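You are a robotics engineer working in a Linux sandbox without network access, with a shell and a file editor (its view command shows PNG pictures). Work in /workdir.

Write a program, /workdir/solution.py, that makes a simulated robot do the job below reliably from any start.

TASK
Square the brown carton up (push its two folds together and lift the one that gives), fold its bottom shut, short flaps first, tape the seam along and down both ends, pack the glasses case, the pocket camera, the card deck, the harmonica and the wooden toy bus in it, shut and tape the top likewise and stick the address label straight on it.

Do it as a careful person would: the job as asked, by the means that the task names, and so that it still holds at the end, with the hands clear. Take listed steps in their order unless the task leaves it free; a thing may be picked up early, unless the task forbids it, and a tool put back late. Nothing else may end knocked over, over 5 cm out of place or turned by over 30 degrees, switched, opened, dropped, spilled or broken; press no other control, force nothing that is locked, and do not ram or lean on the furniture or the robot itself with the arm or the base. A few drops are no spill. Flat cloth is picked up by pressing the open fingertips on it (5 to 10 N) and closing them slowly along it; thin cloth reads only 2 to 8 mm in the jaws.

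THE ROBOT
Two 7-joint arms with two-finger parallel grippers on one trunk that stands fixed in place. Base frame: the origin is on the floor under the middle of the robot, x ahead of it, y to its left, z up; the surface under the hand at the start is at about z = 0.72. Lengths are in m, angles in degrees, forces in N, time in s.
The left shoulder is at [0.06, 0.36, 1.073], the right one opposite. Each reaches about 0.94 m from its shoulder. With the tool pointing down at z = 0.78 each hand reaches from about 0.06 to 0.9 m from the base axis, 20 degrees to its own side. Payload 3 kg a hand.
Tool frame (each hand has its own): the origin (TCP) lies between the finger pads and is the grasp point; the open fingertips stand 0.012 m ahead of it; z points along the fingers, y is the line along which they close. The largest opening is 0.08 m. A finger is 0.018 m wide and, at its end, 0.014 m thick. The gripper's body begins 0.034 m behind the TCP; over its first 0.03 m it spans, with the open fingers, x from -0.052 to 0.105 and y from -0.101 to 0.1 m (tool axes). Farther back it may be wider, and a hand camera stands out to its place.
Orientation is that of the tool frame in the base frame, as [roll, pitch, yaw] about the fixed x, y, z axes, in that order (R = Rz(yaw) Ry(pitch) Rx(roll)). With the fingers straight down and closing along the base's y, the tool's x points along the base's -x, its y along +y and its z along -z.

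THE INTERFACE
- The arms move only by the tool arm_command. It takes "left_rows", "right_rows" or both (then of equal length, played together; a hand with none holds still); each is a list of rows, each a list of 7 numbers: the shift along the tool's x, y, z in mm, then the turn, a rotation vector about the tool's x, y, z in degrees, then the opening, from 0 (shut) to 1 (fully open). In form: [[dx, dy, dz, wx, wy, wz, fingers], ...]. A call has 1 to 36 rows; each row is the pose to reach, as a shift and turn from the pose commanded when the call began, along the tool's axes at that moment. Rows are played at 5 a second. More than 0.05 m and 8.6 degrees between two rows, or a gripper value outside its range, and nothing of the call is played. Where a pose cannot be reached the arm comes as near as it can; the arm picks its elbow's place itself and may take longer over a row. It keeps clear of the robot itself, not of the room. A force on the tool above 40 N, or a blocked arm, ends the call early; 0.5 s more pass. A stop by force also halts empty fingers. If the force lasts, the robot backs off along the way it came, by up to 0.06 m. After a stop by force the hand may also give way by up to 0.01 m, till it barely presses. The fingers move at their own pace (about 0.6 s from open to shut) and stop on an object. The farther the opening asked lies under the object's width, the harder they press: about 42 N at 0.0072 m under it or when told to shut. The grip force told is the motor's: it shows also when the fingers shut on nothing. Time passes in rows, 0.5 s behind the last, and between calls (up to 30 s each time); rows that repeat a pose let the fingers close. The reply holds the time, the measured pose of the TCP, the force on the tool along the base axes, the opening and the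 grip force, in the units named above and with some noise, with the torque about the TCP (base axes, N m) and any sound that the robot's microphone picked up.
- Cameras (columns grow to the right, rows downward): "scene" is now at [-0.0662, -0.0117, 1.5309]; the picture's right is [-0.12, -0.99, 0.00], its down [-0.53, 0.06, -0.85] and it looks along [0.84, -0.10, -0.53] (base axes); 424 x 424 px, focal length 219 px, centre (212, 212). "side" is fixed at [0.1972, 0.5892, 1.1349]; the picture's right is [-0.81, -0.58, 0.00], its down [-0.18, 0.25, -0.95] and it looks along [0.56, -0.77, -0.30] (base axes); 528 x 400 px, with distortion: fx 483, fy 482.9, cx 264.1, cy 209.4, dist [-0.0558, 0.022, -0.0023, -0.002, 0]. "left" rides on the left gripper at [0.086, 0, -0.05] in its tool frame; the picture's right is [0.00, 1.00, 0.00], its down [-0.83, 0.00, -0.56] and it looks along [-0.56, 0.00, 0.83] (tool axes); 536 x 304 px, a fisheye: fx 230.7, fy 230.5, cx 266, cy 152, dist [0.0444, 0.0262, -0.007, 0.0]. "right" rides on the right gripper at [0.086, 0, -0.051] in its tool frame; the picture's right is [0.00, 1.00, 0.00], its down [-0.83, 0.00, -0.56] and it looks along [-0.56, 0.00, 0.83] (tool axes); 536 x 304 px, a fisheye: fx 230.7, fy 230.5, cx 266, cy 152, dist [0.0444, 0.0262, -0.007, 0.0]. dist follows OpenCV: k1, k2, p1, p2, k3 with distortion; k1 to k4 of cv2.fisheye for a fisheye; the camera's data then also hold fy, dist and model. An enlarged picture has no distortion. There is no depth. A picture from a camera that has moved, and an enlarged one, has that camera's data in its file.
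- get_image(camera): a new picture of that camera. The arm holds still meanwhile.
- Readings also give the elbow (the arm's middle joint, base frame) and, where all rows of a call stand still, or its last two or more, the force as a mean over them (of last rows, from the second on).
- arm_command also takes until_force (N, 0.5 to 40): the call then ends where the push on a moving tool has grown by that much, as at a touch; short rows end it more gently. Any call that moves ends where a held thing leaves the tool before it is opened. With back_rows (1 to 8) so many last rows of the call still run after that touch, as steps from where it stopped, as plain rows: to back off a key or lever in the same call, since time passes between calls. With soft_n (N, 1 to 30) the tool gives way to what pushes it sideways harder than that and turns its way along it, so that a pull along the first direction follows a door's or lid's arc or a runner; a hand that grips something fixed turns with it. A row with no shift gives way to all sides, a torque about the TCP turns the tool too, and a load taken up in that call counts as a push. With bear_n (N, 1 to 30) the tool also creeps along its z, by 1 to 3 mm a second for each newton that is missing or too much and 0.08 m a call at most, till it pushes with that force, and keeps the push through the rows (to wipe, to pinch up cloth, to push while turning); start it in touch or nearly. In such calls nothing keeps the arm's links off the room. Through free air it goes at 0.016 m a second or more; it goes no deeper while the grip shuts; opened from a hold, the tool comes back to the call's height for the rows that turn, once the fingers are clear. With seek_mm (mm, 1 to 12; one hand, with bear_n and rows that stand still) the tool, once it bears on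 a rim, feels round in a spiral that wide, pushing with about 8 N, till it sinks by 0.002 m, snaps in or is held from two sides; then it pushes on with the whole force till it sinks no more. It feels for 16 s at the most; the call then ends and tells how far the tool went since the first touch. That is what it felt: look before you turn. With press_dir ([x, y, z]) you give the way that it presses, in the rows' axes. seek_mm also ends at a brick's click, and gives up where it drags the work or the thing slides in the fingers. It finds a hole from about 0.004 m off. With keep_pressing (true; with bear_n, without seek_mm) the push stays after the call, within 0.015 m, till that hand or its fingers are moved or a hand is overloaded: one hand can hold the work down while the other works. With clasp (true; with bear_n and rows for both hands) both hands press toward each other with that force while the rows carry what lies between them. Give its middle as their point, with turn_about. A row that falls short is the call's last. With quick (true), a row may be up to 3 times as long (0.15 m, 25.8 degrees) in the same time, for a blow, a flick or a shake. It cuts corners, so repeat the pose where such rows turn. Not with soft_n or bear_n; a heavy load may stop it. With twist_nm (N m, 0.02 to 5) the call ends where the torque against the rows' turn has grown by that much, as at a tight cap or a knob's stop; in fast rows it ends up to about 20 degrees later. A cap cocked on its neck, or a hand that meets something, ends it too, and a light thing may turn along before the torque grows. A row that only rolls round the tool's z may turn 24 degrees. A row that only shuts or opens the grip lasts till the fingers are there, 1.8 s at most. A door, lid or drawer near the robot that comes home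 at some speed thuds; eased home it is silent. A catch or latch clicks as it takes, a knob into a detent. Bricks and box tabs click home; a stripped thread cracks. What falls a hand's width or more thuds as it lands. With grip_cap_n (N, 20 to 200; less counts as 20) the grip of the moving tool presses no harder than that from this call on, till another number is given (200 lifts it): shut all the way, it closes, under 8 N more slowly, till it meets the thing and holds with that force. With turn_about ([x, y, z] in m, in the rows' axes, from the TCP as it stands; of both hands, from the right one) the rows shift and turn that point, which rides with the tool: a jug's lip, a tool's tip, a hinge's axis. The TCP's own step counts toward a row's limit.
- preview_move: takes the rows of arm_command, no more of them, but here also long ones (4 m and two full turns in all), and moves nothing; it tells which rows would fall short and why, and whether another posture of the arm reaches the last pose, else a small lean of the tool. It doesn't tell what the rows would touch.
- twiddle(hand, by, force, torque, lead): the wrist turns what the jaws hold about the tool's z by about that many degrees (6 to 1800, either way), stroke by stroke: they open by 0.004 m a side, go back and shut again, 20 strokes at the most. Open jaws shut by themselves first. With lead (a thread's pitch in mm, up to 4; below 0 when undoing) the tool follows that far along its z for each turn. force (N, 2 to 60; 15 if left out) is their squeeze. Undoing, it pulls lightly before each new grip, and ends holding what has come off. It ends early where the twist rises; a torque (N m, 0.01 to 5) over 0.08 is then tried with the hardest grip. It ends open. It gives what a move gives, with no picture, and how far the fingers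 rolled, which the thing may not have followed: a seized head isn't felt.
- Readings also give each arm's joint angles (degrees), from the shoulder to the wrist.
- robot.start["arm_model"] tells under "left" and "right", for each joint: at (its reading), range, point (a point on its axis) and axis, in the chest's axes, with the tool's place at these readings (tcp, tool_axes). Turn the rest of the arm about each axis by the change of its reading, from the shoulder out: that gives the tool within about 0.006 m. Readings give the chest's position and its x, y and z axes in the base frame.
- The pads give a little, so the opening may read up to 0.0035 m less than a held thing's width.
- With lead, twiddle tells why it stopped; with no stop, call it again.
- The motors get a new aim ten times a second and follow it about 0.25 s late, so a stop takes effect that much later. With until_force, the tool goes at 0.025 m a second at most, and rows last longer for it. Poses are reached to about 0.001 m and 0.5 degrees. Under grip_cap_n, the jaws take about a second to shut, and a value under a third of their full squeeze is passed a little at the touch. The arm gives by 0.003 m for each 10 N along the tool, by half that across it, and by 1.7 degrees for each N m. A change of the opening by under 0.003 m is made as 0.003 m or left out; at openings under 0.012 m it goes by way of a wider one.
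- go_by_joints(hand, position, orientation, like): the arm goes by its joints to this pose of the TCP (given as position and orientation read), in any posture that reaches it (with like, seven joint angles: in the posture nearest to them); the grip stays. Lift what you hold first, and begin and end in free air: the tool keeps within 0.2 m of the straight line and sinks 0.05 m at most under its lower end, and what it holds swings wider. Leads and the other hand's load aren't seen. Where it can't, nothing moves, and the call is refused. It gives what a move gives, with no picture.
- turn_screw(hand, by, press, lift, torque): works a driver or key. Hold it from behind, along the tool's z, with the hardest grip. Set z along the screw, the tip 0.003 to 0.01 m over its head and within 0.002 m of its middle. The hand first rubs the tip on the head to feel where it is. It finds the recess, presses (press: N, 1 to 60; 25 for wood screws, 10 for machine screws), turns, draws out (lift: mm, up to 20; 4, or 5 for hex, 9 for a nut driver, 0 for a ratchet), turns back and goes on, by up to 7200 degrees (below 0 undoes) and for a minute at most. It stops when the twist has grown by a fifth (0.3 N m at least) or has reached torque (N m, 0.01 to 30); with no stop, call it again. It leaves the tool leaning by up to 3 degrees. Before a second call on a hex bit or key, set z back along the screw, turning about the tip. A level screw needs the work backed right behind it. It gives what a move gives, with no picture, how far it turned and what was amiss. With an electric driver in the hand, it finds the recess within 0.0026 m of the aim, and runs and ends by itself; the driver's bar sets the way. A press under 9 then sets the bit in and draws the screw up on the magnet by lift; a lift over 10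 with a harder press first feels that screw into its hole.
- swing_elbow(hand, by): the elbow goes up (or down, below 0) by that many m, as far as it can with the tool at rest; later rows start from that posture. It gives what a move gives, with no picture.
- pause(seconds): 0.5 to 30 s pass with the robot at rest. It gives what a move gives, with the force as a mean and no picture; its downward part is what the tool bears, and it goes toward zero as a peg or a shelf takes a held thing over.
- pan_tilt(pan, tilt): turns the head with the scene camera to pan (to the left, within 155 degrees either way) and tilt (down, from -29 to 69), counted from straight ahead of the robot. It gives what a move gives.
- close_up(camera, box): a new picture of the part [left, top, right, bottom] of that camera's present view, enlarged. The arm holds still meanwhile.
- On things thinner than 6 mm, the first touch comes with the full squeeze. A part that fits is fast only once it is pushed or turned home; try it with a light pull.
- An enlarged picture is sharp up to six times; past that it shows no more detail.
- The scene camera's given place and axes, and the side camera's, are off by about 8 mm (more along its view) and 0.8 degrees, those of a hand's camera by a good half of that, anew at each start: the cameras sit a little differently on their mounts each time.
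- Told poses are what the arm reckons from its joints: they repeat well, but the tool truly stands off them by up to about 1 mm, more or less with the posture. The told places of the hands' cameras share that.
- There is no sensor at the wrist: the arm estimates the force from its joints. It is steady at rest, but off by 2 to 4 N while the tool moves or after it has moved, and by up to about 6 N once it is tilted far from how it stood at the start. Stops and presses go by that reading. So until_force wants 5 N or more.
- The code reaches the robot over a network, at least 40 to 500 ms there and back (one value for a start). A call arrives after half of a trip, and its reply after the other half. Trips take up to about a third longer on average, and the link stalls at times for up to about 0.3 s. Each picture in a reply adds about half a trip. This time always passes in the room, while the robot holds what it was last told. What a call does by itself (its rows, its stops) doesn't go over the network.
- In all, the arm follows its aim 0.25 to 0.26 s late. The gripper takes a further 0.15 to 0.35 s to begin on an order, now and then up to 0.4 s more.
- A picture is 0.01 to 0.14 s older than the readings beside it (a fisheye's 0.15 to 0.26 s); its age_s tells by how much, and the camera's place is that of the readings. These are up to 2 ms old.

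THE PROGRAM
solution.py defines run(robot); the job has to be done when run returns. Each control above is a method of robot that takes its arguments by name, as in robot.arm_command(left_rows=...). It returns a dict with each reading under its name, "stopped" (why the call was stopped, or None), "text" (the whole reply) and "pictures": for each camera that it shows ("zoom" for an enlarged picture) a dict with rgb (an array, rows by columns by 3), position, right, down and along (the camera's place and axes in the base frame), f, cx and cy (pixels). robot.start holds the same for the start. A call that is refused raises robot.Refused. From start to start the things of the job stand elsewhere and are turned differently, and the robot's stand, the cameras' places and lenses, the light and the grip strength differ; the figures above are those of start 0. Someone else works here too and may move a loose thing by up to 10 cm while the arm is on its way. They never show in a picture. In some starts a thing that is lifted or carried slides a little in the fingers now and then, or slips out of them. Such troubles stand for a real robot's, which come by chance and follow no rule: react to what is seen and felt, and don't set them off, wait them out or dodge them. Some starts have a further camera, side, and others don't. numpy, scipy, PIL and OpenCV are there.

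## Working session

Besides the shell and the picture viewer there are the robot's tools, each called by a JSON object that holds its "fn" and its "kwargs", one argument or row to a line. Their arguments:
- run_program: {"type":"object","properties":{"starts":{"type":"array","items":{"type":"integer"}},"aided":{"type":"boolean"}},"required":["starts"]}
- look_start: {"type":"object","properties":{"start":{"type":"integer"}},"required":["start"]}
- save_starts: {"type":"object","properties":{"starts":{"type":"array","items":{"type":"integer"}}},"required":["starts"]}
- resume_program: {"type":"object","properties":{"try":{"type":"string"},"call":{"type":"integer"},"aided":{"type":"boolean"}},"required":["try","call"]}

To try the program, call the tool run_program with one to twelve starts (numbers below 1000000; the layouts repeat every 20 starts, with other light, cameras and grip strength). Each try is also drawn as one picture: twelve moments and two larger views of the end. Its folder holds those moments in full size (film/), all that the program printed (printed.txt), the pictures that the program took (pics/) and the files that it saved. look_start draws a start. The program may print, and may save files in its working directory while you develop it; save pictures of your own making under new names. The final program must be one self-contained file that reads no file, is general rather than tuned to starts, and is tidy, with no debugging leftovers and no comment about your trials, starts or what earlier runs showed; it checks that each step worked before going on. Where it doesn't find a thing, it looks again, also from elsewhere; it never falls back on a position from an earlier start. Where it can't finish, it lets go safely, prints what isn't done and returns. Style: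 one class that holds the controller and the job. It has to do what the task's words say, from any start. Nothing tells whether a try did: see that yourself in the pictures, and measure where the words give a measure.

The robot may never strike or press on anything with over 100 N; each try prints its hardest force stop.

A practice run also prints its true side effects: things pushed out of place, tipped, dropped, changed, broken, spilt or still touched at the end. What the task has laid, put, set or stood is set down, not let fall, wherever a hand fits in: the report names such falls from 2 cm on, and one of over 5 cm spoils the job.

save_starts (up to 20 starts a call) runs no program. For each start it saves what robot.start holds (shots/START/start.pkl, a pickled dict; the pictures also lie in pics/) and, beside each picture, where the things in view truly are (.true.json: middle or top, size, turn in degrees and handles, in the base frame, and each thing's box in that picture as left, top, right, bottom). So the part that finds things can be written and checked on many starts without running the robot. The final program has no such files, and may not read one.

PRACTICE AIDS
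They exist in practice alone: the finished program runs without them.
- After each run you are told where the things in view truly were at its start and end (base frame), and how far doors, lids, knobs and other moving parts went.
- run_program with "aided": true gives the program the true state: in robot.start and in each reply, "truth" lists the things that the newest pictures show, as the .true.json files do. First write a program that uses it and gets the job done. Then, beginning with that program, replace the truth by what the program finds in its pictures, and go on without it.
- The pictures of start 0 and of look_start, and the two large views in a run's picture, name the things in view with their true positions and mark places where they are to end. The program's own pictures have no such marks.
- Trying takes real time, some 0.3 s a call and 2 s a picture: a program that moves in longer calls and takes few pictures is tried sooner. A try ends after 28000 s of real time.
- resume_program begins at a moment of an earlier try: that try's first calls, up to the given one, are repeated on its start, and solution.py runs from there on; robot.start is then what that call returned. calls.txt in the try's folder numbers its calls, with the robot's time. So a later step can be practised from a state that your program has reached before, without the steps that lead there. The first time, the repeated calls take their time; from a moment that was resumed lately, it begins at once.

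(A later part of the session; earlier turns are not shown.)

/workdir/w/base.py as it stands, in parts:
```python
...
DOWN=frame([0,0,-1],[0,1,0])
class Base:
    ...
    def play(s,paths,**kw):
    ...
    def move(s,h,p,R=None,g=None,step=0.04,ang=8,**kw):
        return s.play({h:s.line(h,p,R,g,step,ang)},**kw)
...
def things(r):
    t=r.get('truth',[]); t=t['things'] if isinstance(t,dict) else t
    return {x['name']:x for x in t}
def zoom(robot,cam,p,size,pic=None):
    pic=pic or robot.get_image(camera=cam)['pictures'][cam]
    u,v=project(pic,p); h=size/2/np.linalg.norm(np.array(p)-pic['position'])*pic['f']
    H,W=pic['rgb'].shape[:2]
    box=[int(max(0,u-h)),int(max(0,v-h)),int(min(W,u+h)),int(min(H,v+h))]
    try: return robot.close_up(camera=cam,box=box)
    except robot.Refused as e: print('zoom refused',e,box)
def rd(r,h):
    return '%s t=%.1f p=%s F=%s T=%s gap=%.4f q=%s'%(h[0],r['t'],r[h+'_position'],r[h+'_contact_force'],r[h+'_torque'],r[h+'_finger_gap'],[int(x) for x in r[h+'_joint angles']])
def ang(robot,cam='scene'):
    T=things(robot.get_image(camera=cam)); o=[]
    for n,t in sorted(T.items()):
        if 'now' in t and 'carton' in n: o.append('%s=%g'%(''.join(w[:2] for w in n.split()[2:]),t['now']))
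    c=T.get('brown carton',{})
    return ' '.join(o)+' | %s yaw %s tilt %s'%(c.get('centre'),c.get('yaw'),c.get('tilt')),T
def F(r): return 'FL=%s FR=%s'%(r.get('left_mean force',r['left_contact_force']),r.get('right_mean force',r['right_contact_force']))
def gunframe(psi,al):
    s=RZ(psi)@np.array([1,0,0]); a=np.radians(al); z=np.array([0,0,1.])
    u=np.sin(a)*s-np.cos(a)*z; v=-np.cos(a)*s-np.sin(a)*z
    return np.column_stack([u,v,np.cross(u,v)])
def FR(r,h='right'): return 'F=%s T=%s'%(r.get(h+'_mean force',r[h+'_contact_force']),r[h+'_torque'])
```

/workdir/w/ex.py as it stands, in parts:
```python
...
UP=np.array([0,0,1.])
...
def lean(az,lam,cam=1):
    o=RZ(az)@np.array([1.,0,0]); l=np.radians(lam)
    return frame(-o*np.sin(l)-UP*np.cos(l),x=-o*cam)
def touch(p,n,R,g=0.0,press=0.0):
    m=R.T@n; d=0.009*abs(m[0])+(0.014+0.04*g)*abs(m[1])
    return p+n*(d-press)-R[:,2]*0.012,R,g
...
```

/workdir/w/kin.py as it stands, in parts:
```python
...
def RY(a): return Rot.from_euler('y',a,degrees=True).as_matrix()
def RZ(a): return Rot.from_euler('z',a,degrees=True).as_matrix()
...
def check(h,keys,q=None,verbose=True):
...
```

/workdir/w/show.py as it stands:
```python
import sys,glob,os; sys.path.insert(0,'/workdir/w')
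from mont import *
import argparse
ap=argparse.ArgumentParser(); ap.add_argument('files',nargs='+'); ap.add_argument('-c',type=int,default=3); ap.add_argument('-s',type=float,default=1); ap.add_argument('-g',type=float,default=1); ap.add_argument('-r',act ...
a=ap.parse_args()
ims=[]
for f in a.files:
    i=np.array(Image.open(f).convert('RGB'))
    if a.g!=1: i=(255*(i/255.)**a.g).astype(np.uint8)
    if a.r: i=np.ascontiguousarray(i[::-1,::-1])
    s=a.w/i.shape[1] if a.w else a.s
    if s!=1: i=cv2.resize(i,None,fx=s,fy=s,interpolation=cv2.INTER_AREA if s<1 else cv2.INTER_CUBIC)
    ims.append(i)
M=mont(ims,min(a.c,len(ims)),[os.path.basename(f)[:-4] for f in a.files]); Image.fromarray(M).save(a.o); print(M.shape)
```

```bash
cd /workdir
tail -3 runs/031_start1/calls.txt; ls runs/031_start1/pics | tail -3; python w/show.py $(ls runs/031_start1/pics/*zoom.png | tail -1) -w 700; cat w/k1.py; ls runs/011_start1 runs/013_start1; cat runs/013_start1/printed.txt | cut -c1-200 | head -40
```

```text
66 152.2 s get_image
67 152.4 s get_image
68 152.5 s close_up
087_scene.png
088_zoom.json
088_zoom.png
(700, 700, 3)
from kin import *
import sys
TG=RY(-20)@DOWN; P=np.array([0.68,-0.622,0.7575]); tcpG=P-[0.870,-0.656,0.758]
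A=ARM['right']
def keys(c,top,psi):
    s=RZ(psi)@[1,0,0]; out=[]
    for a,dz,al in ((-.14,-.055,10),(-.124,0,10),(-.11,.011,10),(0,.011,-20),(.11,.011,-52),(.124,0,-52),(.124,-.055,-52),(.14,-.055,-35)):
        G=gunframe(psi,al); out.append((np.array([*c,top+dz])+s*a+G@tcpG,G@TG))
    return out
def run(c,top,psi,v=False):
    q=A.track(interp(A.fk(A.q0),(P+[0,0,.15],TG)),A.q0)[-1][0]
    K=keys(c,top,psi); cur=A.fk(q); Q=[];E=[]
    for i,k in enumerate(K):
        o=A.track(interp(cur,k),q); q=o[-1][0]; cur=k
        o=o if i else o[-1:]
        Q+=[x[0] for x in o]; E+=[x[1] for x in o]
        if v: print(np.round(k[0],3),np.round(q),np.round(A.fk(q,True)[2][3],2))
    Q=np.array(Q); m=np.minimum(Q-A.rng[:,0],A.rng[:,1]-Q).min(0)
    return max(E),m,np.abs(np.diff(Q,axis=0)).max(),Q[:,3].min(),np.abs(Q[:,5]).min()
if __name__=='__main__':
  for psi in (90,110,130,150,170):
    for c in ((.68,-.12),(.70,-.2),(.76,-.15)):
        for top in (.913,.833):
            e,m,d,q4,q6=run(c,top,psi); print(psi,c,top,'err %.0f'%(e*1e3),'margin',np.round(m).astype(int),'maxstep %.0f q4min %.0f |q6|min %.0f'%(d,q4,q6))
runs/011_start1:
calls.txt
film
film.png
pics
printed.txt
solution.py

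runs/013_start1:
calls.txt
film
film.png
pics
printed.txt
solution.py
0 z 0.742 F=[3.44, -0.08, 14.92] T=[-0.09, 0.72, 0.38]
0.71 F=[5.9, -0.02, 14.87] T=[0.09, 0.59, 0.47]
0.62 F=[7.01, -0.14, 19.02] T=[-0.09, 0.65, 0.58]
up F=[3.08, -0.67, -5.12] T=[0.15, 0.25, 0.23]
NOTE right hand out of reach, approached as far as the arm can: row 6 (row 6: the arm is stretched; short by 0.029 m and 4.0 degrees)
OFF right [ 0.854 -0.078  0.928] [0.8264, -0.0786, 0.9313]
NOTE right hand out of reach, approached as far as the arm can: row 1 (row 1: the arm is stretched; short by 0.009 m and 1.0 degrees)
OFF right [ 0.854 -0.078  0.906] [0.8266, -0.078, 0.9318]
NOTE right hand out of reach, approached as far as the arm can: row 1 (row 1: the arm is stretched; short by 0.039 m and 4.0 degrees)
OFF right [ 0.854 -0.078  0.904] [0.8274, -0.0794, 0.9298]
NOTE right hand out of reach, approached as far as the arm can: row 1 (row 1: the arm is stretched; short by 0.038 m and 4.0 degrees)
OFF right [ 0.854 -0.078  0.902] [0.827, -0.08, 0.9287]
NOTE right hand out of reach, approached as far as the arm can: row 1 (row 1: the arm is stretched; short by 0.019 m and 2.0 degrees)
OFF right [ 0.854 -0.078  0.9  ] [0.8268, -0.0796, 0.9267]
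NOTE right hand out of reach, approached as far as the arm can: row 1 (row 1: the arm is stretched; short by 0.019 m and 2.0 degrees)
OFF right [ 0.854 -0.078  0.898] [0.8275, -0.0806, 0.9261]
NOTE right hand out of reach, approached as far as the arm can: row 1 (row 1: the arm is stretched; short by 0.02 m and 2.0 degrees)
OFF right [ 0.854 -0.078  0.896] [0.8271, -0.0802, 0.9248]
NOTE right hand out of reach, approached as far as the arm can: row 1 (row 1: the arm is stretched; short by 0.02 m and 2.0 degrees)
OFF right [ 0.854 -0.078  0.894] [0.8271, -0.0818, 0.9237]
NOTE right hand out of reach, approached as far as the arm can: row 1 (row 1: the arm is stretched; short by 0.02 m and 2.0 degrees)
OFF right [ 0.854 -0.078  0.892] [0.8273, -0.0825, 0.9223]
NOTE right hand out of reach, approached as far as the arm can: row 1 (row 1: the arm is stretched; short by 0.021 m and 2.0 degrees)
OFF right [ 0.854 -0.078  0.89 ] [0.8273, -0.0822, 0.9222]
NOTE right hand out of reach, approached as far as the arm can: row 1 (row 1: the arm is stretched; short by 0.022 m and 2.0 degrees)
OFF right [ 0.854 -0.078  0.888] [0.8273, -0.0822, 0.9222]
NOTE right hand out of reach, approached as far as the arm can: row 1 (row 1: the arm is stretched; short by 0.023 m and 2.0 degrees)
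OFF right [ 0.854 -0.078  0.886] [0.8273, -0.0822, 0.9222]
NOTE right hand out of reach, approached as far as the arm can: row 1 (row 1: the arm is stretched; short by 0.024 m and 2.0 degrees)
OFF right [ 0.854 -0.078  0.884] [0.8273, -0.0822, 0.9222]
NOTE right hand out of reach, approached as far as the arm can: row 1 (row 1: the arm is stretched; short by 0.025 m and 2.0 degrees)
OFF right [ 0.854 -0.078  0.882] [0.8273, -0.0822, 0.9222]
NOTE right hand out of reach, approached as far as the arm can: row 1 (row 1: the arm is stretched; short by 0.025 m and 2.0 degrees)
OFF right [ 0.854 -0.078  0.88 ] [0.8272, -0.0823, 0.9212]
NOTE right hand out of reach, approached as far as the arm can: row 1 (row 1: the arm is stretched; short by 0.025 m and 2.0 degrees)
OFF right [ 0.854 -0.078  0.878] [0.8277, -0.082, 0.9203]
NOTE right hand out of reach, approached as far as the arm can: row 1 (row 1: the arm is stretched; short by 0.025 m and 1.0 degrees)
OFF right [ 0.854 -0.078  0.876] [0.8275, -0.0825, 0.919]
NOTE right hand out of reach, approached as far as the arm can: row 1 (row 1: the arm is stretched; short by 0.025 m and 1.0 degrees)
OFF right [ 0.854 -0.078  0.874] [0.8279, -0.0838, 0.9179]
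```

View /workdir/w/v.png

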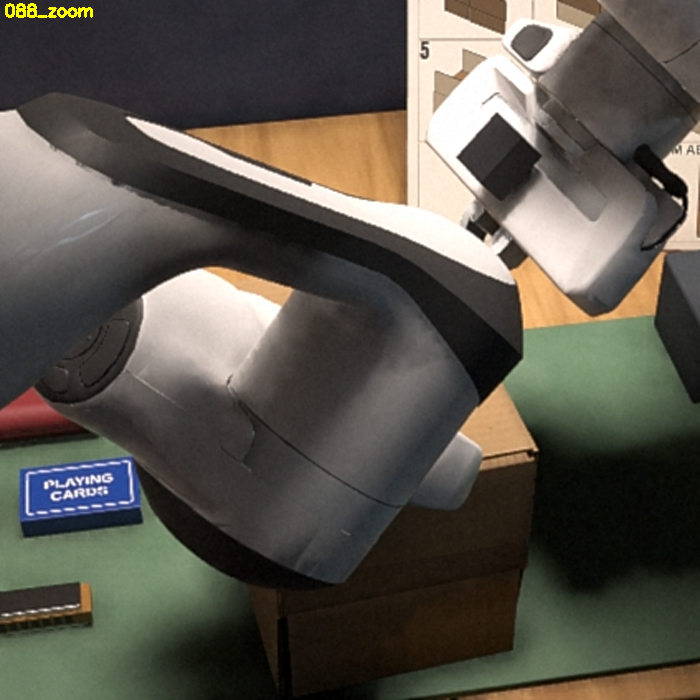

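```bash
cd /workdir; sed -n '/^def run/,$p' runs/011_start1/solution.py | head -14; for r in 002_start0 003_start1 004_start1 010_start1 011_start1; do echo $r; ls runs/$r/pics | grep png | tr '\n' ' '; echo; done
```

```text
def run(robot):
    b=Base(robot)
    robot.pan_tilt(pan=-15,tilt=45)
    TG=RY(-20)@DOWN; P=np.array([0.68,-0.622,0.756]); tcpG=P-[0.870,-0.656,0.758]
    b.move('right',P+[-0.02,0,0.1],TG,0.7); robot.get_image(camera='right')
    b.move('right',P+[0,0,0.012],step=0.02); r=b.move('right',P,step=0.002,until_force=6); print(rd(r,'right'))
    b.move('right',P,g=0.0); print(rd(robot.pause(seconds=1),'right')); zoom(robot,'side',P,0.25)
    b.move('right',P+[0,0,0.04],step=0.01); r=robot.get_image(camera='right'); print(things(r).get('red tape gun'))
    b.move('right',[0.68,-0.6,0.95]); r=robot.get_image(camera='right'); print(things(r).get('red tape gun'))
    def gun(roller,al,psi=180):
        G=gunframe(psi,al); return np.array(roller)+G@tcpG,G@TG
    b.move('right',*gun([0.78,-0.25,0.88],-45)); b.move('right',*gun([0.78,-0.20,0.80],-20))
    r=robot.get_image(camera='side'); print(things(r).get('red tape gun'),b.P['right'])
    b.move('left',[0.66,-0.03,0.85],RZ(-90)@DOWN,0.0); b.move('left',[0.66,-0.03,0.752],step=0.02); r=b.move('left',[0.66,-0.03,0.743],step=0.002); print(FR(r,'left'))
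002_start0
000_left.png 000_right.png 000_scene.png 000_side.png 001_zoom.png 002_zoom.png 003_zoom.png 004_zoom.png 007_right.png 008_zoom.png 011_right.png 012_zoom.png 014_right.png 015_zoom.png 
003_start1
000_left.png 000_right.png 000_scene.png 000_side.png 002_right.png 003_zoom.png 004_zoom.png 005_zoom.png 006_zoom.png 009_right.png 010_zoom.png 012_right.png 013_zoom.png 015_right.png 016_zoom.png 021_right.png 022_zoom.png 023_zoom.png 
004_start1
000_left.png 000_right.png 000_scene.png 000_side.png 002_right.png 003_zoom.png 006_right.png 007_zoom.png 018_right.png 022_scene.png 023_zoom.png 024_scene.png 025_zoom.png 026_side.png 027_zoom.png 029_scene.png 030_zoom.png 031_side.png 032_zoom.png 034_scene.png 035_zoom.png 036_side.png 037_zoom.png 
010_start1
042_scene.png 045_scene.png 048_scene.png 051_scene.png 054_scene.png 057_scene.png 060_scene.png 063_scene.png 066_scene.png 069_scene.png 070_side.png 
011_start1
000_left.png 000_right.png 000_scene.png 000_side.png 003_right.png 010_side.png 011_zoom.png 013_right.png 015_right.png 019_side.png 024_side.png 025_zoom.png 026_scene.png 027_zoom.png 059_side.png 060_zoom.png 071_side.png 072_zoom.png 
```

```bash
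cd /workdir; python w/show.py runs/003_start1/pics/010_zoom.png runs/003_start1/pics/013_zoom.png runs/003_start1/pics/016_zoom.png runs/011_start1/pics/025_zoom.png runs/011_start1/pics/027_zoom.png runs/011_start1/pics/060_zoom.png -c 3 -w 520 -g 0.7
```

```text
(1040, 1560, 3)
```

View /workdir/w/v.png

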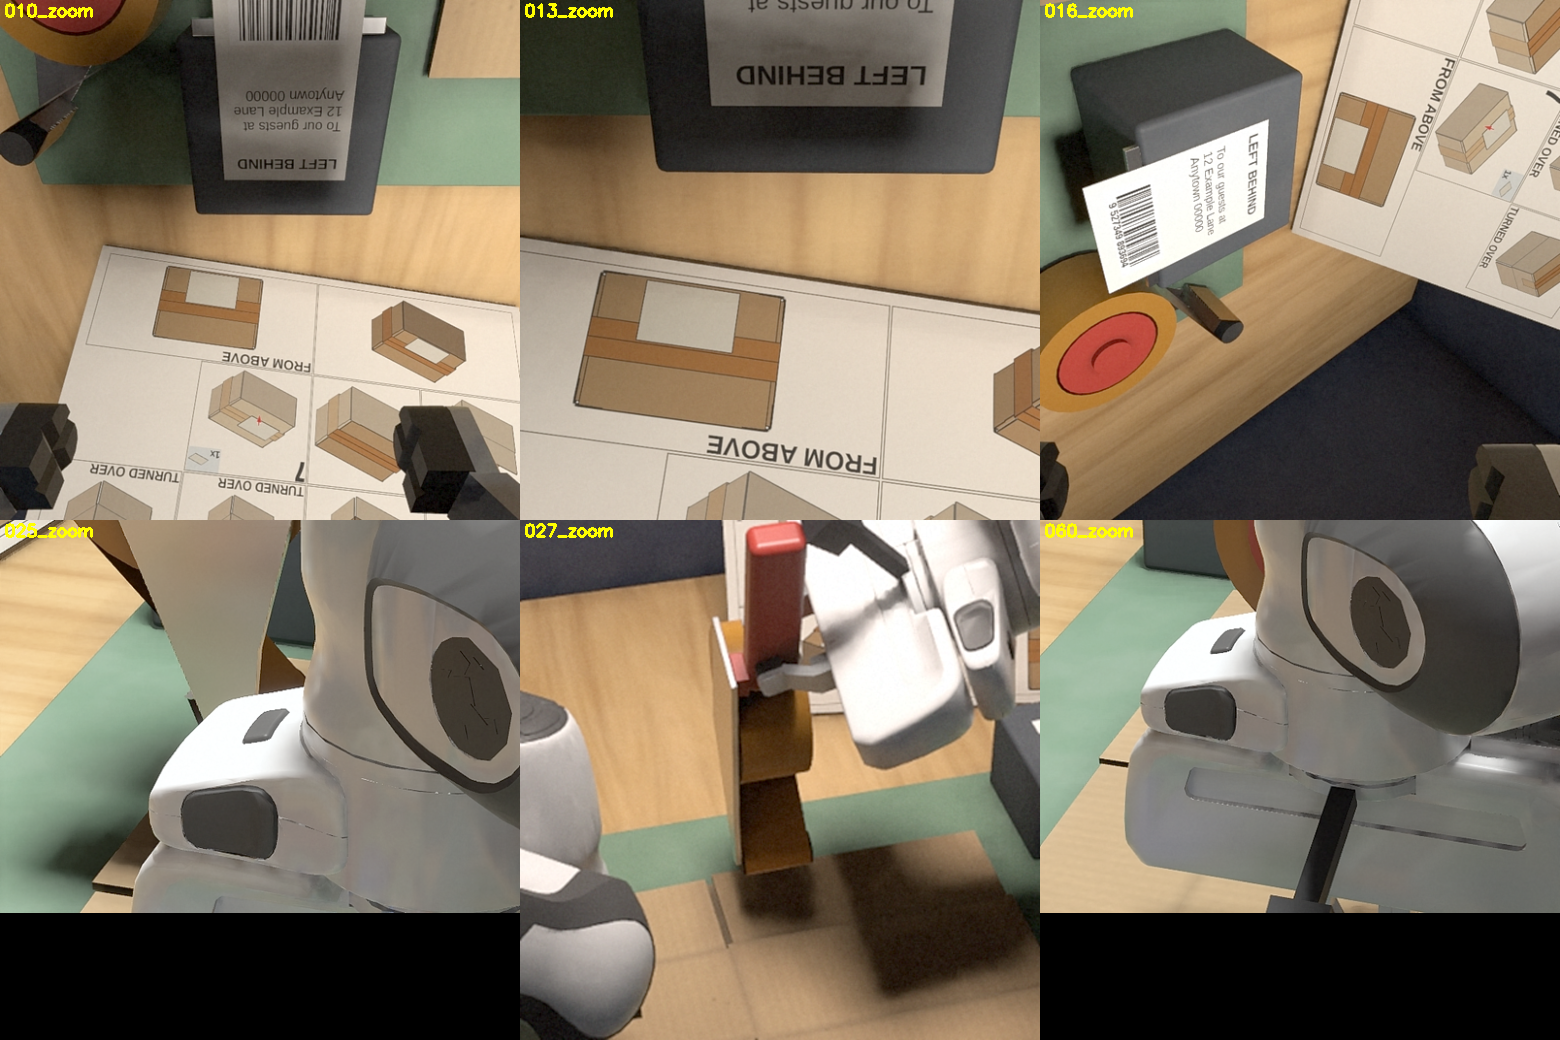

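```bash
cd /workdir; cat >> w/ex.py <<'EOF'
TG=RY(-20)@DOWN; PG=np.array([0.68,-0.622,0.7565]); tcpG=PG-[0.870,-0.656,0.758]
def getgun(b,robot):
    b.move('right',[0.68,-0.4,1.02],RZ(45)@DOWN,0.7); b.move('right',PG+[-0.02,0,0.12],TG,0.7)
    b.move('right',PG+[0,0,0.012],step=0.02); b.move('right',PG,step=0.003)
    b.play({'right':[(PG,TG,0.0)]*6},grip_cap_n=200); print(rd(b.last,'right'))
    b.move('right',PG+[0,0,0.04],step=0.01); b.move('right',[0.66,-0.6,1.0])
def gunpose(c,psi,s,z,al):
    G=gunframe(psi,al); return c+RZ(psi)@[s,0,0]+UP*z+G@tcpG,G@TG,0.0
def gunpath(b,c,psi,K,step=0.008):
    out=[]
    for a,e in zip(K,K[1:]):
        a,e=np.array(a),np.array(e); n=int(np.ceil(max(np.linalg.norm((e-a)[:2])/step,abs(e[2]-a[2])/3,1)))
        out+=[gunpose(c,psi,*(a+(e-a)*k/n)) for k in range(1,n+1)]
    return b.play({'right':out})
def snap(robot,cam,p=None,size=0.3):
    r=robot.get_image(camera=cam)
    if p is not None: zoom(robot,cam,p,size,r['pictures'][cam])
    return things(r)
EOF
cat > w/k3.py <<'EOF'
from kin import *
exec(open('/workdir/w/ex.py').read())
c=np.array([0.6765,-0.125,0.9128])
q=np.array([-6,29,11,97,44,71,-122.])
K=[([0.68,-0.4,1.02],RZ(45)@DOWN),(PG+[-0.02,0,0.12],TG),(PG,TG),([0.66,-0.6,1.0],TG)]
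K=[(np.array(p),R) for p,R in K]+[gunpose(c,186,*k)[:2] for k in((-0.16,0.04,-10),(-0.145,-0.05,0),(-0.12,-0.05,0),(-0.12,0,0),(-0.11,0.008,0),(0,0.008,-20),(0.11,0.008,-50),(0.12,-0.05,-50))]
check('right',K,q)
EOF
cd w; python k3.py
```

```text
right [ 0.68 -0.4   1.02] q [  5  15  -9 106   3  59 -51] err 0mm 0deg elbow [ 0.22 -0.36  1.36] wrist [ 0.59 -0.39  1.23] d=0.555
right [ 0.66  -0.622  0.876] q [-13  28 -10 116  34  21 -52] err 0mm 0deg elbow [ 0.27 -0.42  1.31] wrist [ 0.54 -0.55  1.05] d=0.516
right [ 0.68  -0.622  0.756] q [-18  46  -3 106  42  13 -59] err 0mm 0deg elbow [ 0.33 -0.45  1.23] wrist [ 0.57 -0.55  0.94] d=0.557
right [ 0.66 -0.6   1.  ] q [ -2  15 -21 117  24  33 -40] err 0mm 0deg elbow [ 0.21 -0.4   1.36] wrist [ 0.53 -0.54  1.17] d=0.510
right [ 0.836 -0.107  1.146] q [ 5 56  0 40 71 86 74] err 0mm 0deg elbow [ 0.37 -0.33  1.18] wrist [ 0.76 -0.3   1.22] d=0.715
right [ 0.854 -0.105  1.053] q [-11  71  48  38  25  77  86] err 14mm 1deg elbow [ 0.38 -0.36  1.12] wrist [ 0.77 -0.3   1.13] d=0.716
right [ 0.829 -0.107  1.053] q [-14  66  46  48  31  74  83] err 0mm 0deg elbow [ 0.38 -0.38  1.15] wrist [ 0.76 -0.31  1.13] d=0.707
right [ 0.829 -0.107  1.103] q [-11  63  41  43  35  78  86] err 0mm 0deg elbow [ 0.37 -0.37  1.16] wrist [ 0.76 -0.31  1.18] d=0.712
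right [ 0.82  -0.108  1.111] q [-13  58  39  50  39  77  84] err 0mm 0deg elbow [ 0.37 -0.38  1.19] wrist [ 0.75 -0.31  1.19] d=0.704
right [ 0.643 -0.127  1.111] q [-38  16  49 113  69  65  40] err 0mm 0deg elbow [ 0.21 -0.4   1.36] wrist [ 0.56 -0.31  1.22] d=0.526
right [ 0.444 -0.148  1.069] q [-38 -27  42 157 101  86  -5] err 0mm 0deg elbow [ 0.02 -0.26  1.38] wrist [ 0.35 -0.32  1.17] d=0.309
right [ 0.434 -0.149  1.011] q [-39 -18  45 159 101  82 -15] err 0mm 0deg elbow [ 0.06 -0.29  1.39] wrist [ 0.35 -0.32  1.13] d=0.299
```

```bash
cd /workdir; cat w/base.py w/ex.py > solution.py; cat >> solution.py <<'EOF'
def run(robot):
    b=Base(robot); b.P['left']=b.P['left']-UP*0.005
    c=np.array([0.6765,-0.125,0.9128]); psi=186
    getgun(b,robot)
    b.move('right',*gunpose(c+[0,-0.15,0],psi,-0.13,0.06,-25)); b.move('right',*gunpose(c,psi,-0.14,0.03,-8)); print(rd(b.last,'right'))
    gunpath(b,c,psi,[(-0.14,0.03,-8),(-0.132,-0.01,-2),(-0.130,-0.05,0)],0.015); print(rd(b.last,'right'),FR(robot.pause(seconds=0.6)))
    for s in(-0.124,-0.121,-0.118):
        b.move('right',*gunpose(c,psi,s,-0.05,0)); print(s,F(robot.pause(seconds=0.6)))
    T=snap(robot,'side',c+[0.11,0,0],0.3); print([k for k in T]); print(T.get('red tape gun'))
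    for z in(-0.035,-0.02,-0.005):
        b.move('right',*gunpose(c,psi,-0.118,z,0),step=0.005); print(z,F(robot.pause(seconds=0.6)))
    gunpath(b,c,psi,[(-0.118,-0.005,0),(-0.117,0.003,0),(-0.112,0.007,0),(-0.10,0.007,0)],0.003); print('top',F(robot.pause(seconds=0.6)))
    gunpath(b,c,psi,[(-0.10,0.007,0),(-0.06,0.007,-5)]); print('top',F(robot.pause(seconds=0.6)))
    gunpath(b,c,psi,[(-0.06,0.007,-5),(-0.01,0.007,-10)]); print('top',F(robot.pause(seconds=0.6)))
    T=snap(robot,'side',c+[0.05,0,0],0.35); snap(robot,'left'); print([k for k in T])
EOF
```

```text
(no output)
```

{"fn": "resume_program", "kwargs": {
  "try": "031_start1",
  "call": 68,
  "aided": true
}}

```text
start 1: the program ran to its end; ended at 202 s after 34 calls; force stops 0; side effects: parcel back bottom is still touched; parcel front bottom is still touched; parcel gun is still touched; picture: runs/032_start1/film.png
truly, at the start (base frame, m): brown carton middle [0.705, -0.11, 0.731], turned -90.0 degrees; glasses case middle [0.87, 0.12, 0.746], turned -90.0 degrees; brown carton inside top [0.66, -0.11, 0.812], turned -90.0 degrees; pocket camera middle [0.77, 0.195, 0.743], turned -90.0 degrees; card deck middle [0.77, 0.074, 0.738], turned -90.0 degrees; harmonica middle [0.66, 0.12, 0.739], turned -90.0 degrees; wooden toy bus middle [0.695, -0.465, 0.746], turned -90.0 degrees; address label middle [0.825, -0.475, 0.804], turned -90.0 degrees; brown carton back bottom flap middle [0.614, -0.27, 0.74], turned to 0.0 degrees (shut 90.0, open 0.0); brown carton front bottom flap middle [0.614, -0.11, 0.731], turned to 0.0 degrees (shut 90.0, open 0.0); brown carton left bottom flap middle [0.618, -0.08, 0.737], turned to 0.0 degrees (shut 90.0, open 0.0); brown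 carton back wall middle [0.705, -0.27, 0.74], turned to 178.0 degrees (shut 90.0, open 0.0); brown carton left wall middle [0.705, -0.08, 0.737], turned to 2.0 degrees (shut 90.0, open 0.0); green work board middle [0.735, -0.21, 0.724], turned -90.0 degrees; brown carton back top flap middle [0.796, -0.27, 0.74], turned to 0.0 degrees (shut 90.0, open 0.0); brown carton left top flap middle [0.792, -0.08, 0.737], turned to 0.0 degrees (shut 90.0, open 0.0)
truly, at the end (base frame, m): brown carton middle [0.683, -0.207, 0.86], turned 6.0 degrees; glasses case middle [0.87, 0.12, 0.746], turned -90.0 degrees; brown carton inside top [0.675, -0.126, 0.905], turned 6.0 degrees; pocket camera middle [0.77, 0.195, 0.743], turned -90.0 degrees; card deck middle [0.77, 0.074, 0.738], turned -90.0 degrees; harmonica middle [0.66, 0.12, 0.739], turned -90.0 degrees; wooden toy bus middle [0.695, -0.465, 0.746], turned -90.0 degrees; address label middle [0.825, -0.475, 0.804], turned -90.0 degrees; brown carton left bottom flap middle [0.604, -0.133, 0.907], turned to 90.4 degrees (shut 90.0, open 0.0); red tape gun middle [0.713, -0.121, 1.073], turned 3.0 degrees; brown carton left wall middle [0.564, -0.136, 0.86], turned to 89.7 degrees (shut 90.0, open 0.0); brown carton back bottom flap middle [0.671, -0.085, 0.911], turned to 90.3 degrees (shut 90.0, open 0.0); brown carton front bottom flap middle [0.679, -0.167, 0.911], turned to 90.3 degrees (shut 90.0, open 0.0); brown carton back wall middle [0.667, -0.044, 0.86], turned to 90.3 degrees (shut 90.0, open 0.0); brown carton right bottom flap middle [0.746, -0.118, 0.907], turned to 90.4 degrees (shut 90.0, open 0.0); brown carton left top flap middle [0.564, -0.136, 0.773], turned to -0.2 degrees (shut 90.0, open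 0.0)
truly, parts that move: brown carton back bottom flap turns from 90 (shut) to 0 (open) degrees: 0 at the start, 0 to 90.3 on the way, 90.3 at the end; brown carton front bottom flap turns from 90 (shut) to 0 (open) degrees: 0 at the start, 0 to 90.3 on the way, 90.3 at the end; brown carton left bottom flap turns from 90 (shut) to 0 (open) degrees: 0 at the start, 0 to 90.4 on the way, 90.4 at the end; brown carton back wall turns from 90 (shut) to 0 (open) degrees: 178 at the start, 90.2 to 178 on the way, 90.3 at the end; brown carton left wall turns from 90 (shut) to 0 (open) degrees: 2 at the start, 2 to 89.8 on the way, 89.7 at the end; brown carton back top flap turns from 90 (shut) to 0 (open) degrees: 0 at the start, -1.9 to 0 on the way, -1.9 at the end; brown carton left top flap turns from 90 (shut) to 0 (open) degrees: 0 at the start, -0.2 to 0 on the way, -0.2 at the end; brown carton right bottom flap turns from 90 (shut) to 0 (open) degrees: 88.7 at the start, 88.7 to 90.4 on the way, 90.4 at the end
r t=163.3 p=[0.6793, -0.6221, 0.757] F=[-1.0, -0.2, 2.5] T=[-0.07, 0.27, 0.03] gap=0.0218 q=[-18, 45, -2, 105, 40, 12, -57]
r t=173.4 p=[0.8234, -0.1099, 1.136] F=[3.0, 0.0, -5.4] T=[0.18, 0.36, 0.42] gap=0.0218 q=[4, 50, 0, 50, 70, 84, 71]
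r t=176.0 p=[0.8399, -0.1074, 1.0533] F=[2.6, -1.9, -5.1] T=[0.2, 0.22, 0.31] gap=0.0218 q=[3, 67, 1, 32, 68, 87, 80] F=[2.56, -1.88, -5.35] T=[0.25, 0.22, 0.32]
-0.124 FL=[1.04, 1.56, 13.18] FR=[3.28, -0.95, -4.97]
-0.121 FL=[0.82, 1.51, 13.27] FR=[4.78, -1.29, -5.02]
-0.118 FL=[0.45, 1.47, 13.4] FR=[7.24, -0.01, -5.14]
['brown carton', 'glasses case', 'brown carton inside', 'pocket camera', 'card deck', 'harmonica', 'wooden toy bus', 'address label', 'brown carton left bottom flap', 'red tape gun', 'brown carton left wall', 'brown carton back bottom flap', 'brown carton front bottom flap', 'brown carton back wall', 'brown carton right bottom flap', 'brown carton left top flap']
{'name': 'red tape gun', 'centre': [0.848, -0.108, 1.005], 'size': [0.307, 0.125, 0.058], 'yaw': -28.0, 'tilt': 89, 'foot_top_z': [0.849, 1.16], 'handles': [[0.828, -0.109, 1.098]]}
-0.035 FL=[0.01, 1.44, 13.43] FR=[5.51, -0.4, -5.94]
-0.02 FL=[-0.66, 1.71, 13.45] FR=[5.2, -0.95, -6.58]
-0.005 FL=[-0.79, 1.43, 13.38] FR=[6.02, -0.6, -6.83]
NOTE heard: rip
top FL=[-0.43, 0.85, 12.93] FR=[7.44, -0.64, 3.79]
NOTE heard: rip
top FL=[-0.33, 1.21, 12.76] FR=[4.65, -0.55, 6.55]
NOTE heard: rip, rip
top FL=[-0.35, 1.4, 12.67] FR=[5.1, -0.85, 6.49]
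['brown carton', 'glasses case', 'brown carton inside', 'pocket camera', 'card deck', 'harmonica', 'wooden toy bus', 'address label', 'brown carton left bottom flap', 'red tape gun', 'brown carton left wall', 'brown carton back bottom flap', 'brown carton front bottom flap', 'brown carton back wall', 'brown carton right bottom flap', 'brown carton left top flap']
```

```bash
cd /workdir
tail -4 runs/032_start1/calls.txt; python w/show.py $(ls runs/032_start1/pics/*.png | grep -E "zoom|left" | tail -3) -c 3 -w 560 -g 0.7
```

```text
99 201.3 s pause
100 201.4 s get_image
101 201.5 s close_up
102 201.7 s get_image
(423, 1680, 3)
```

View /workdir/w/v.png

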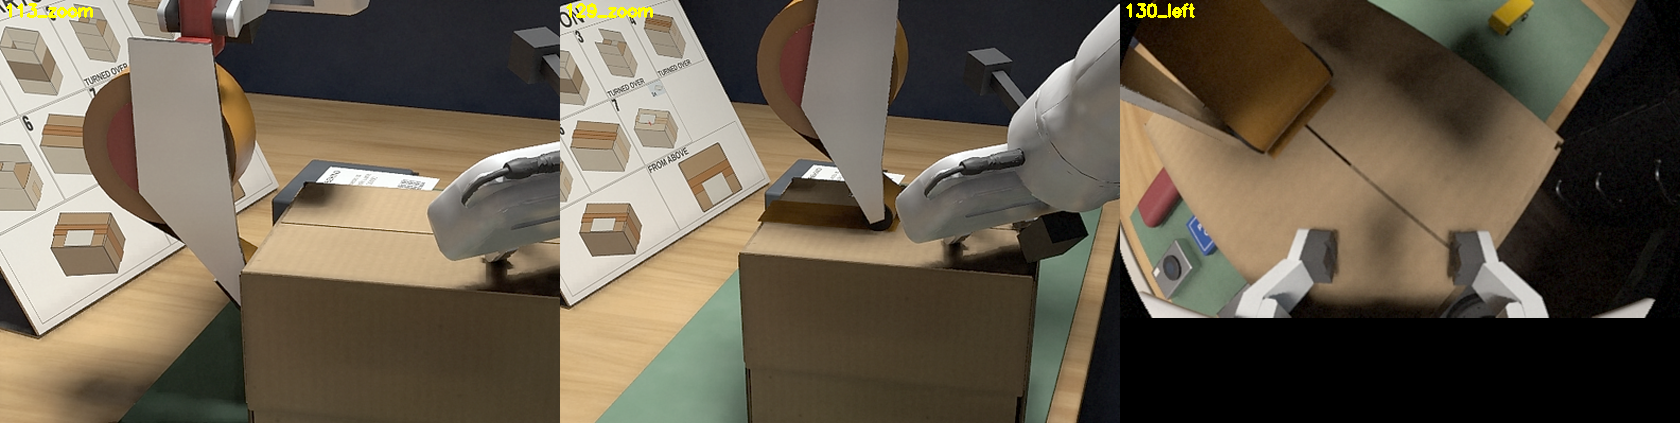

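```bash
cd /workdir; cat w/base.py w/ex.py > solution.py; cat >> solution.py <<'EOF'
def run(robot):
    b=Base(robot)
    c=np.array([0.6755,-0.126,0.9128]); psi=186; ax=RZ(6)@np.array([1.,0,0]); lat=np.cross(UP,ax)
    b.move('left',b.P['left']+UP*0.02,step=0.005); print(F(robot.pause(seconds=0.6)),ang(robot,'side')[0])
    RL=lean(6+95,55)
    b.move('left',*touch(c+lat*0.10-ax*0.05+UP*0.03,UP,lean(6+115,50),0.6))
    b.move('left',*touch(c+lat*0.062+UP*0.02,UP,RL,0.6)); b.move('left',*touch(c+lat*0.062,UP,RL,0.6,0.006),step=0.005); print(F(robot.pause(seconds=0.6)),rd(b.last,'left'))
    gunpath(b,c,psi,[(-0.01,0.007,-10),(0.10,0.006,-48)]); print('top',F(robot.pause(seconds=0.6)))
    gunpath(b,c,psi,[(0.10,0.006,-48),(0.113,0.005,-50),(0.118,0.001,-50),(0.119,-0.006,-50)],0.003); print('edge',F(robot.pause(seconds=0.6)))
    gunpath(b,c,psi,[(0.119,-0.006,-50),(0.119,-0.062,-50)]); print('wall',F(robot.pause(seconds=0.6)),rd(b.last,'right'))
    snap(robot,'scene',c+[-0.11,0,-0.03],0.25)
    for al in(-44,-38,-32,-26,-20,-14):
        G=gunframe(0,al); bl=G@[-0.012,0.025,0]
        b.move('right',*gunpose(c,psi,max(0.119,0.1135-0.006-bl[0]),-0.062+(-50-al)*0.0003,al),ang=3); r=robot.pause(seconds=0.6); print(al,F(r),[l for l in r['text'].split('\n') if 'heard' in l])
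    snap(robot,'scene',c+[-0.11,0,-0.03],0.25)
    b.move('right',b.P['right']-ax*0.04,step=0.01); print(F(robot.pause(seconds=0.6)))
    b.move('right',b.P['right']+[0,-0.15,0.02]); print(F(robot.pause(seconds=0.6)))
    b.move('left',b.P['left']+[0,0.05,0.06]); print(ang(robot)[0])
    snap(robot,'scene',c+[-0.05,0,-0.03],0.35); snap(robot,'side',c,0.35)
EOF
```

```text
(no output)
```

{"fn": "resume_program", "kwargs": {
  "try": "032_start1",
  "call": 102,
  "aided": true
}}

```text
start 1: the program ran to its end; ended at 246 s after 39 calls; force stops 0; side effects: parcel gun is still touched; picture: runs/033_start1/film.png
truly, at the start (base frame, m): brown carton middle [0.705, -0.11, 0.731], turned -90.0 degrees; glasses case middle [0.87, 0.12, 0.746], turned -90.0 degrees; brown carton inside top [0.66, -0.11, 0.812], turned -90.0 degrees; pocket camera middle [0.77, 0.195, 0.743], turned -90.0 degrees; card deck middle [0.77, 0.074, 0.738], turned -90.0 degrees; harmonica middle [0.66, 0.12, 0.739], turned -90.0 degrees; wooden toy bus middle [0.695, -0.465, 0.746], turned -90.0 degrees; address label middle [0.825, -0.475, 0.804], turned -90.0 degrees; brown carton back bottom flap middle [0.614, -0.27, 0.74], turned to 0.0 degrees (shut 90.0, open 0.0); brown carton front bottom flap middle [0.614, -0.11, 0.731], turned to 0.0 degrees (shut 90.0, open 0.0); brown carton left bottom flap middle [0.618, -0.08, 0.737], turned to 0.0 degrees (shut 90.0, open 0.0); brown carton back wall middle [0.705, -0.27, 0.74], turned to 178.0 degrees (shut 90.0, open 0.0); brown carton left wall middle [0.705, -0.08, 0.737], turned to 2.0 degrees (shut 90.0, open 0.0); green work board middle [0.735, -0.21, 0.724], turned -90.0 degrees; brown carton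 back top flap middle [0.796, -0.27, 0.74], turned to 0.0 degrees (shut 90.0, open 0.0); brown carton left top flap middle [0.792, -0.08, 0.737], turned to 0.0 degrees (shut 90.0, open 0.0)
truly, at the end (base frame, m): brown carton middle [0.684, -0.21, 0.86], turned 6.0 degrees; glasses case middle [0.87, 0.119, 0.746], turned -90.0 degrees; brown carton inside top [0.675, -0.128, 0.905], turned 6.0 degrees; pocket camera middle [0.77, 0.195, 0.743], turned -90.0 degrees; card deck middle [0.77, 0.074, 0.738], turned -90.0 degrees; harmonica middle [0.66, 0.12, 0.739], turned -90.0 degrees; wooden toy bus middle [0.695, -0.465, 0.746], turned -90.0 degrees; address label middle [0.825, -0.476, 0.804], turned -90.0 degrees; red tape gun middle [0.525, -0.302, 1.001], turned -28.0 degrees; brown carton back bottom flap middle [0.672, -0.087, 0.911], turned to 90.4 degrees (shut 90.0, open 0.0); brown carton back wall middle [0.668, -0.047, 0.86], turned to 90.2 degrees (shut 90.0, open 0.0); brown carton right bottom flap middle [0.746, -0.121, 0.906], turned to 91.6 degrees (shut 90.0, open 0.0); brown carton left bottom flap middle [0.605, -0.136, 0.906], turned to 91.5 degrees (shut 90.0, open 0.0); brown carton front bottom flap middle [0.679, -0.169, 0.911], turned to 90.4 degrees (shut 90.0, open 0.0); brown carton right wall middle [0.787, -0.117, 0.86], turned to 89.8 degrees (shut 90.0, open 0.0); brown carton left wall middle [0.564, -0.139, 0.86], turned to 89.8 degrees (shut 90.0, open 0.0)
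truly, parts that move: brown carton back bottom flap turns from 90 (shut) to 0 (open) degrees: 0 at the start, 0 to 90.4 on the way, 90.4 at the end; brown carton front bottom flap turns from 90 (shut) to 0 (open) degrees: 0 at the start, 0 to 90.4 on the way, 90.4 at the end; brown carton left bottom flap turns from 90 (shut) to 0 (open) degrees: 0 at the start, 0 to 91.5 on the way, 91.5 at the end; brown carton back wall turns from 90 (shut) to 0 (open) degrees: 178 at the start, 90.2 to 178 on the way, 90.2 at the end; brown carton left wall turns from 90 (shut) to 0 (open) degrees: 2 at the start, 2 to 89.8 on the way, 89.8 at the end; brown carton back top flap turns from 90 (shut) to 0 (open) degrees: 0 at the start, -12.5 to 0.8 on the way, 0.8 at the end; brown carton left top flap turns from 90 (shut) to 0 (open) degrees: 0 at the start, -0.2 to 0 on the way, -0.2 at the end; brown carton right bottom flap turns from 90 (shut) to 0 (open) degrees: 90 at the start, 90 to 91.6 on the way, 91.6 at the end
FL=[-0.46, 0.47, -0.27] FR=[4.71, -0.32, 7.47] babofl=90.3 bawa=90.3 frbofl=90.3 lebofl=90.4 letofl=-0.2 lewa=89.7 ribofl=90.4 | [0.683, -0.206, 0.86] yaw 6.0 tilt 90
FL=[-0.36, -0.84, 25.44] FR=[2.87, -0.47, 6.82] l t=210.8 p=[0.6694, -0.0561, 0.9273] F=[-0.4, -0.9, 25.6] T=[0.16, 0.03, -0.11] gap=0.0472 q=[13, 36, 19, 99, 76, 30, 62]
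NOTE heard: rip, rip, rip
top FL=[-0.22, -1.41, 25.34] FR=[4.24, 0.01, 6.42]
edge FL=[-0.24, -1.41, 25.2] FR=[1.51, -1.14, 7.14]
NOTE heard: rip
wall FL=[-0.72, -1.64, 25.41] FR=[1.98, 0.75, 7.47] r t=222.7 p=[0.433, -0.1512, 1.0016] F=[1.7, 0.9, 7.5] T=[0.29, -1.58, 0.57] gap=0.0316 q=[6, -10, 0, 158, 97, 71, -22]
-44 FL=[-1.14, -1.47, 25.37] FR=[2.24, 0.05, 6.69] []
-38 FL=[-1.11, -1.6, 25.54] FR=[1.28, -0.26, 8.58] []
-32 FL=[-0.96, -2.14, 25.71] FR=[-0.58, 0.84, 11.81] []
-26 FL=[-0.72, -0.8, 25.63] FR=[-0.07, 0.05, 15.4] []
-20 FL=[-0.34, -0.02, 24.68] FR=[-1.24, 0.14, 26.59] []
NOTE heard: snap
-14 FL=[-0.26, -0.69, 23.94] FR=[-4.12, -1.31, 36.92] []
FL=[-0.26, -0.68, 24.42] FR=[6.66, -0.99, 27.77]
FL=[-1.77, 1.04, 21.86] FR=[3.63, 0.61, -3.65]
babofl=90.4 bawa=90.2 frbofl=90.4 lebofl=91.5 lewa=89.8 ribofl=91.6 riwa=89.8 | [0.684, -0.21, 0.86] yaw 6.0 tilt 90
```

```bash
cd /workdir; python w/show.py $(ls runs/033_start1/pics/*.png | grep -E "zoom" | tail -4) -c 4 -w 480 -g 0.6; grep -n "" runs/033_start1/calls.txt | sed -n '100,125p' | tr '\n' ';'
```

```text
(480, 1920, 3)
100:100 201.4 s get_image;101:101 201.5 s close_up;102:102 201.7 s get_image;103:103 203.4 s arm_command;104:104 204.6 s pause;105:105 204.7 s get_image;106:106 206.9 s arm_command;107:107 208.9 s arm_command;108:108 210.8 s arm_command;109:109 212.0 s pause;110:110 215.4 s arm_command;111:111 216.6 s pause;112:112 219.4 s arm_command;113:113 220.6 s pause;114:114 222.7 s arm_command;115:115 223.9 s pause;116:116 223.9 s get_image;117:117 224.1 s close_up;118:118 225.4 s arm_command;119:119 226.6 s pause;120:120 227.6 s arm_command;121:121 228.8 s pause;122:122 230.1 s arm_command;123:123 231.3 s pause;124:124 232.5 s arm_command;125:125 233.7 s pause;
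```

View /workdir/w/v.png

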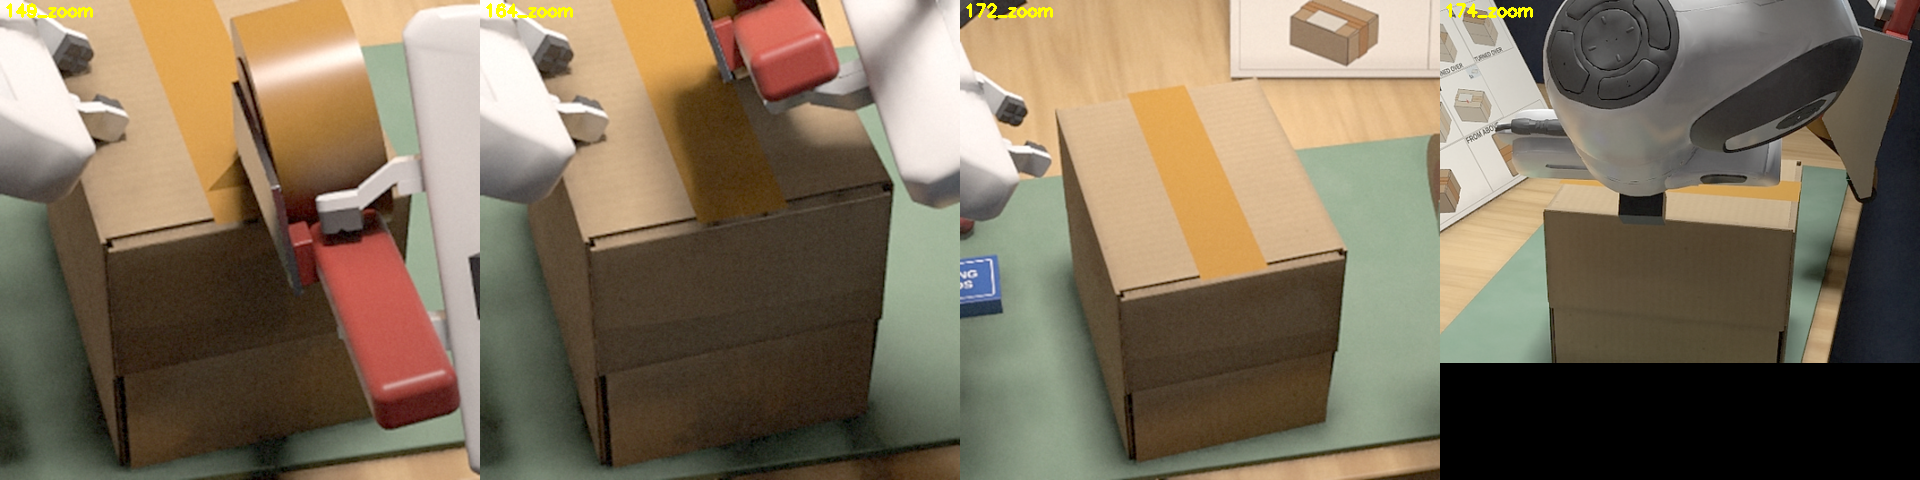

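```bash
cd /workdir
cat w/base.py w/ex.py > solution.py; cat >> solution.py <<'EOF'
def run(robot):
    b=Base(robot)
    c=np.array([0.6755,-0.126,0.9128]); psi=186; ax=RZ(6)@np.array([1.,0,0]); lat=np.cross(UP,ax)
    b.move('left',b.P['left']+UP*0.02,step=0.01)
    RL=lean(6+95,55)
    b.move('left',*touch(c+lat*0.10-ax*0.05+UP*0.03,UP,lean(6+115,50),0.6))
    b.move('left',*touch(c+lat*0.062+UP*0.02,UP,RL,0.6)); b.move('left',*touch(c+lat*0.062,UP,RL,0.6,0.003),step=0.005)
    gunpath(b,c,psi,[(-0.01,0.007,-10),(0.0,0.0105,-12),(0.10,0.0095,-48)]); print('top',F(robot.pause(seconds=0.6)),rd(b.last,'right'))
    gunpath(b,c,psi,[(0.10,0.0095,-48),(0.113,0.0095,-50),(0.122,0.007,-50),(0.127,0,-50),(0.127,-0.008,-50)],0.003); print('edge',rd(b.last,'right'))
    gunpath(b,c,psi,[(0.127,-0.008,-50),(0.120,-0.010,-50)],0.003); print('edge',rd(b.last,'right'))
    gunpath(b,c,psi,[(0.120,-0.010,-50),(0.120,-0.062,-50)]); print('wall',rd(b.last,'right'))
    snap(robot,'side',c+[-0.11,0,-0.03],0.25)
    for al in(-44,-38,-32,-26,-20,-14):
        G=gunframe(0,al); bl=G@[-0.012,0.025,0]
        r=b.move('right',*gunpose(c,psi,max(0.120,0.1135-0.005-bl[0]),-0.062+(-50-al)*0.0002,al),ang=3); print(al,rd(r,'right'))
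        if 'snap' in r['text']: break
    b.move('right',b.P['right']-ax*0.03,step=0.01); print(rd(b.last,'right'))
    b.move('right',b.P['right']+[0,-0.15,0.02]); print(rd(b.last,'right'))
    b.move('left',b.P['left']+[0,0.05,0.06]); print(ang(robot)[0])
    snap(robot,'scene',c+[-0.05,0,-0.03],0.35)
EOF
```

```text
(no output)
```

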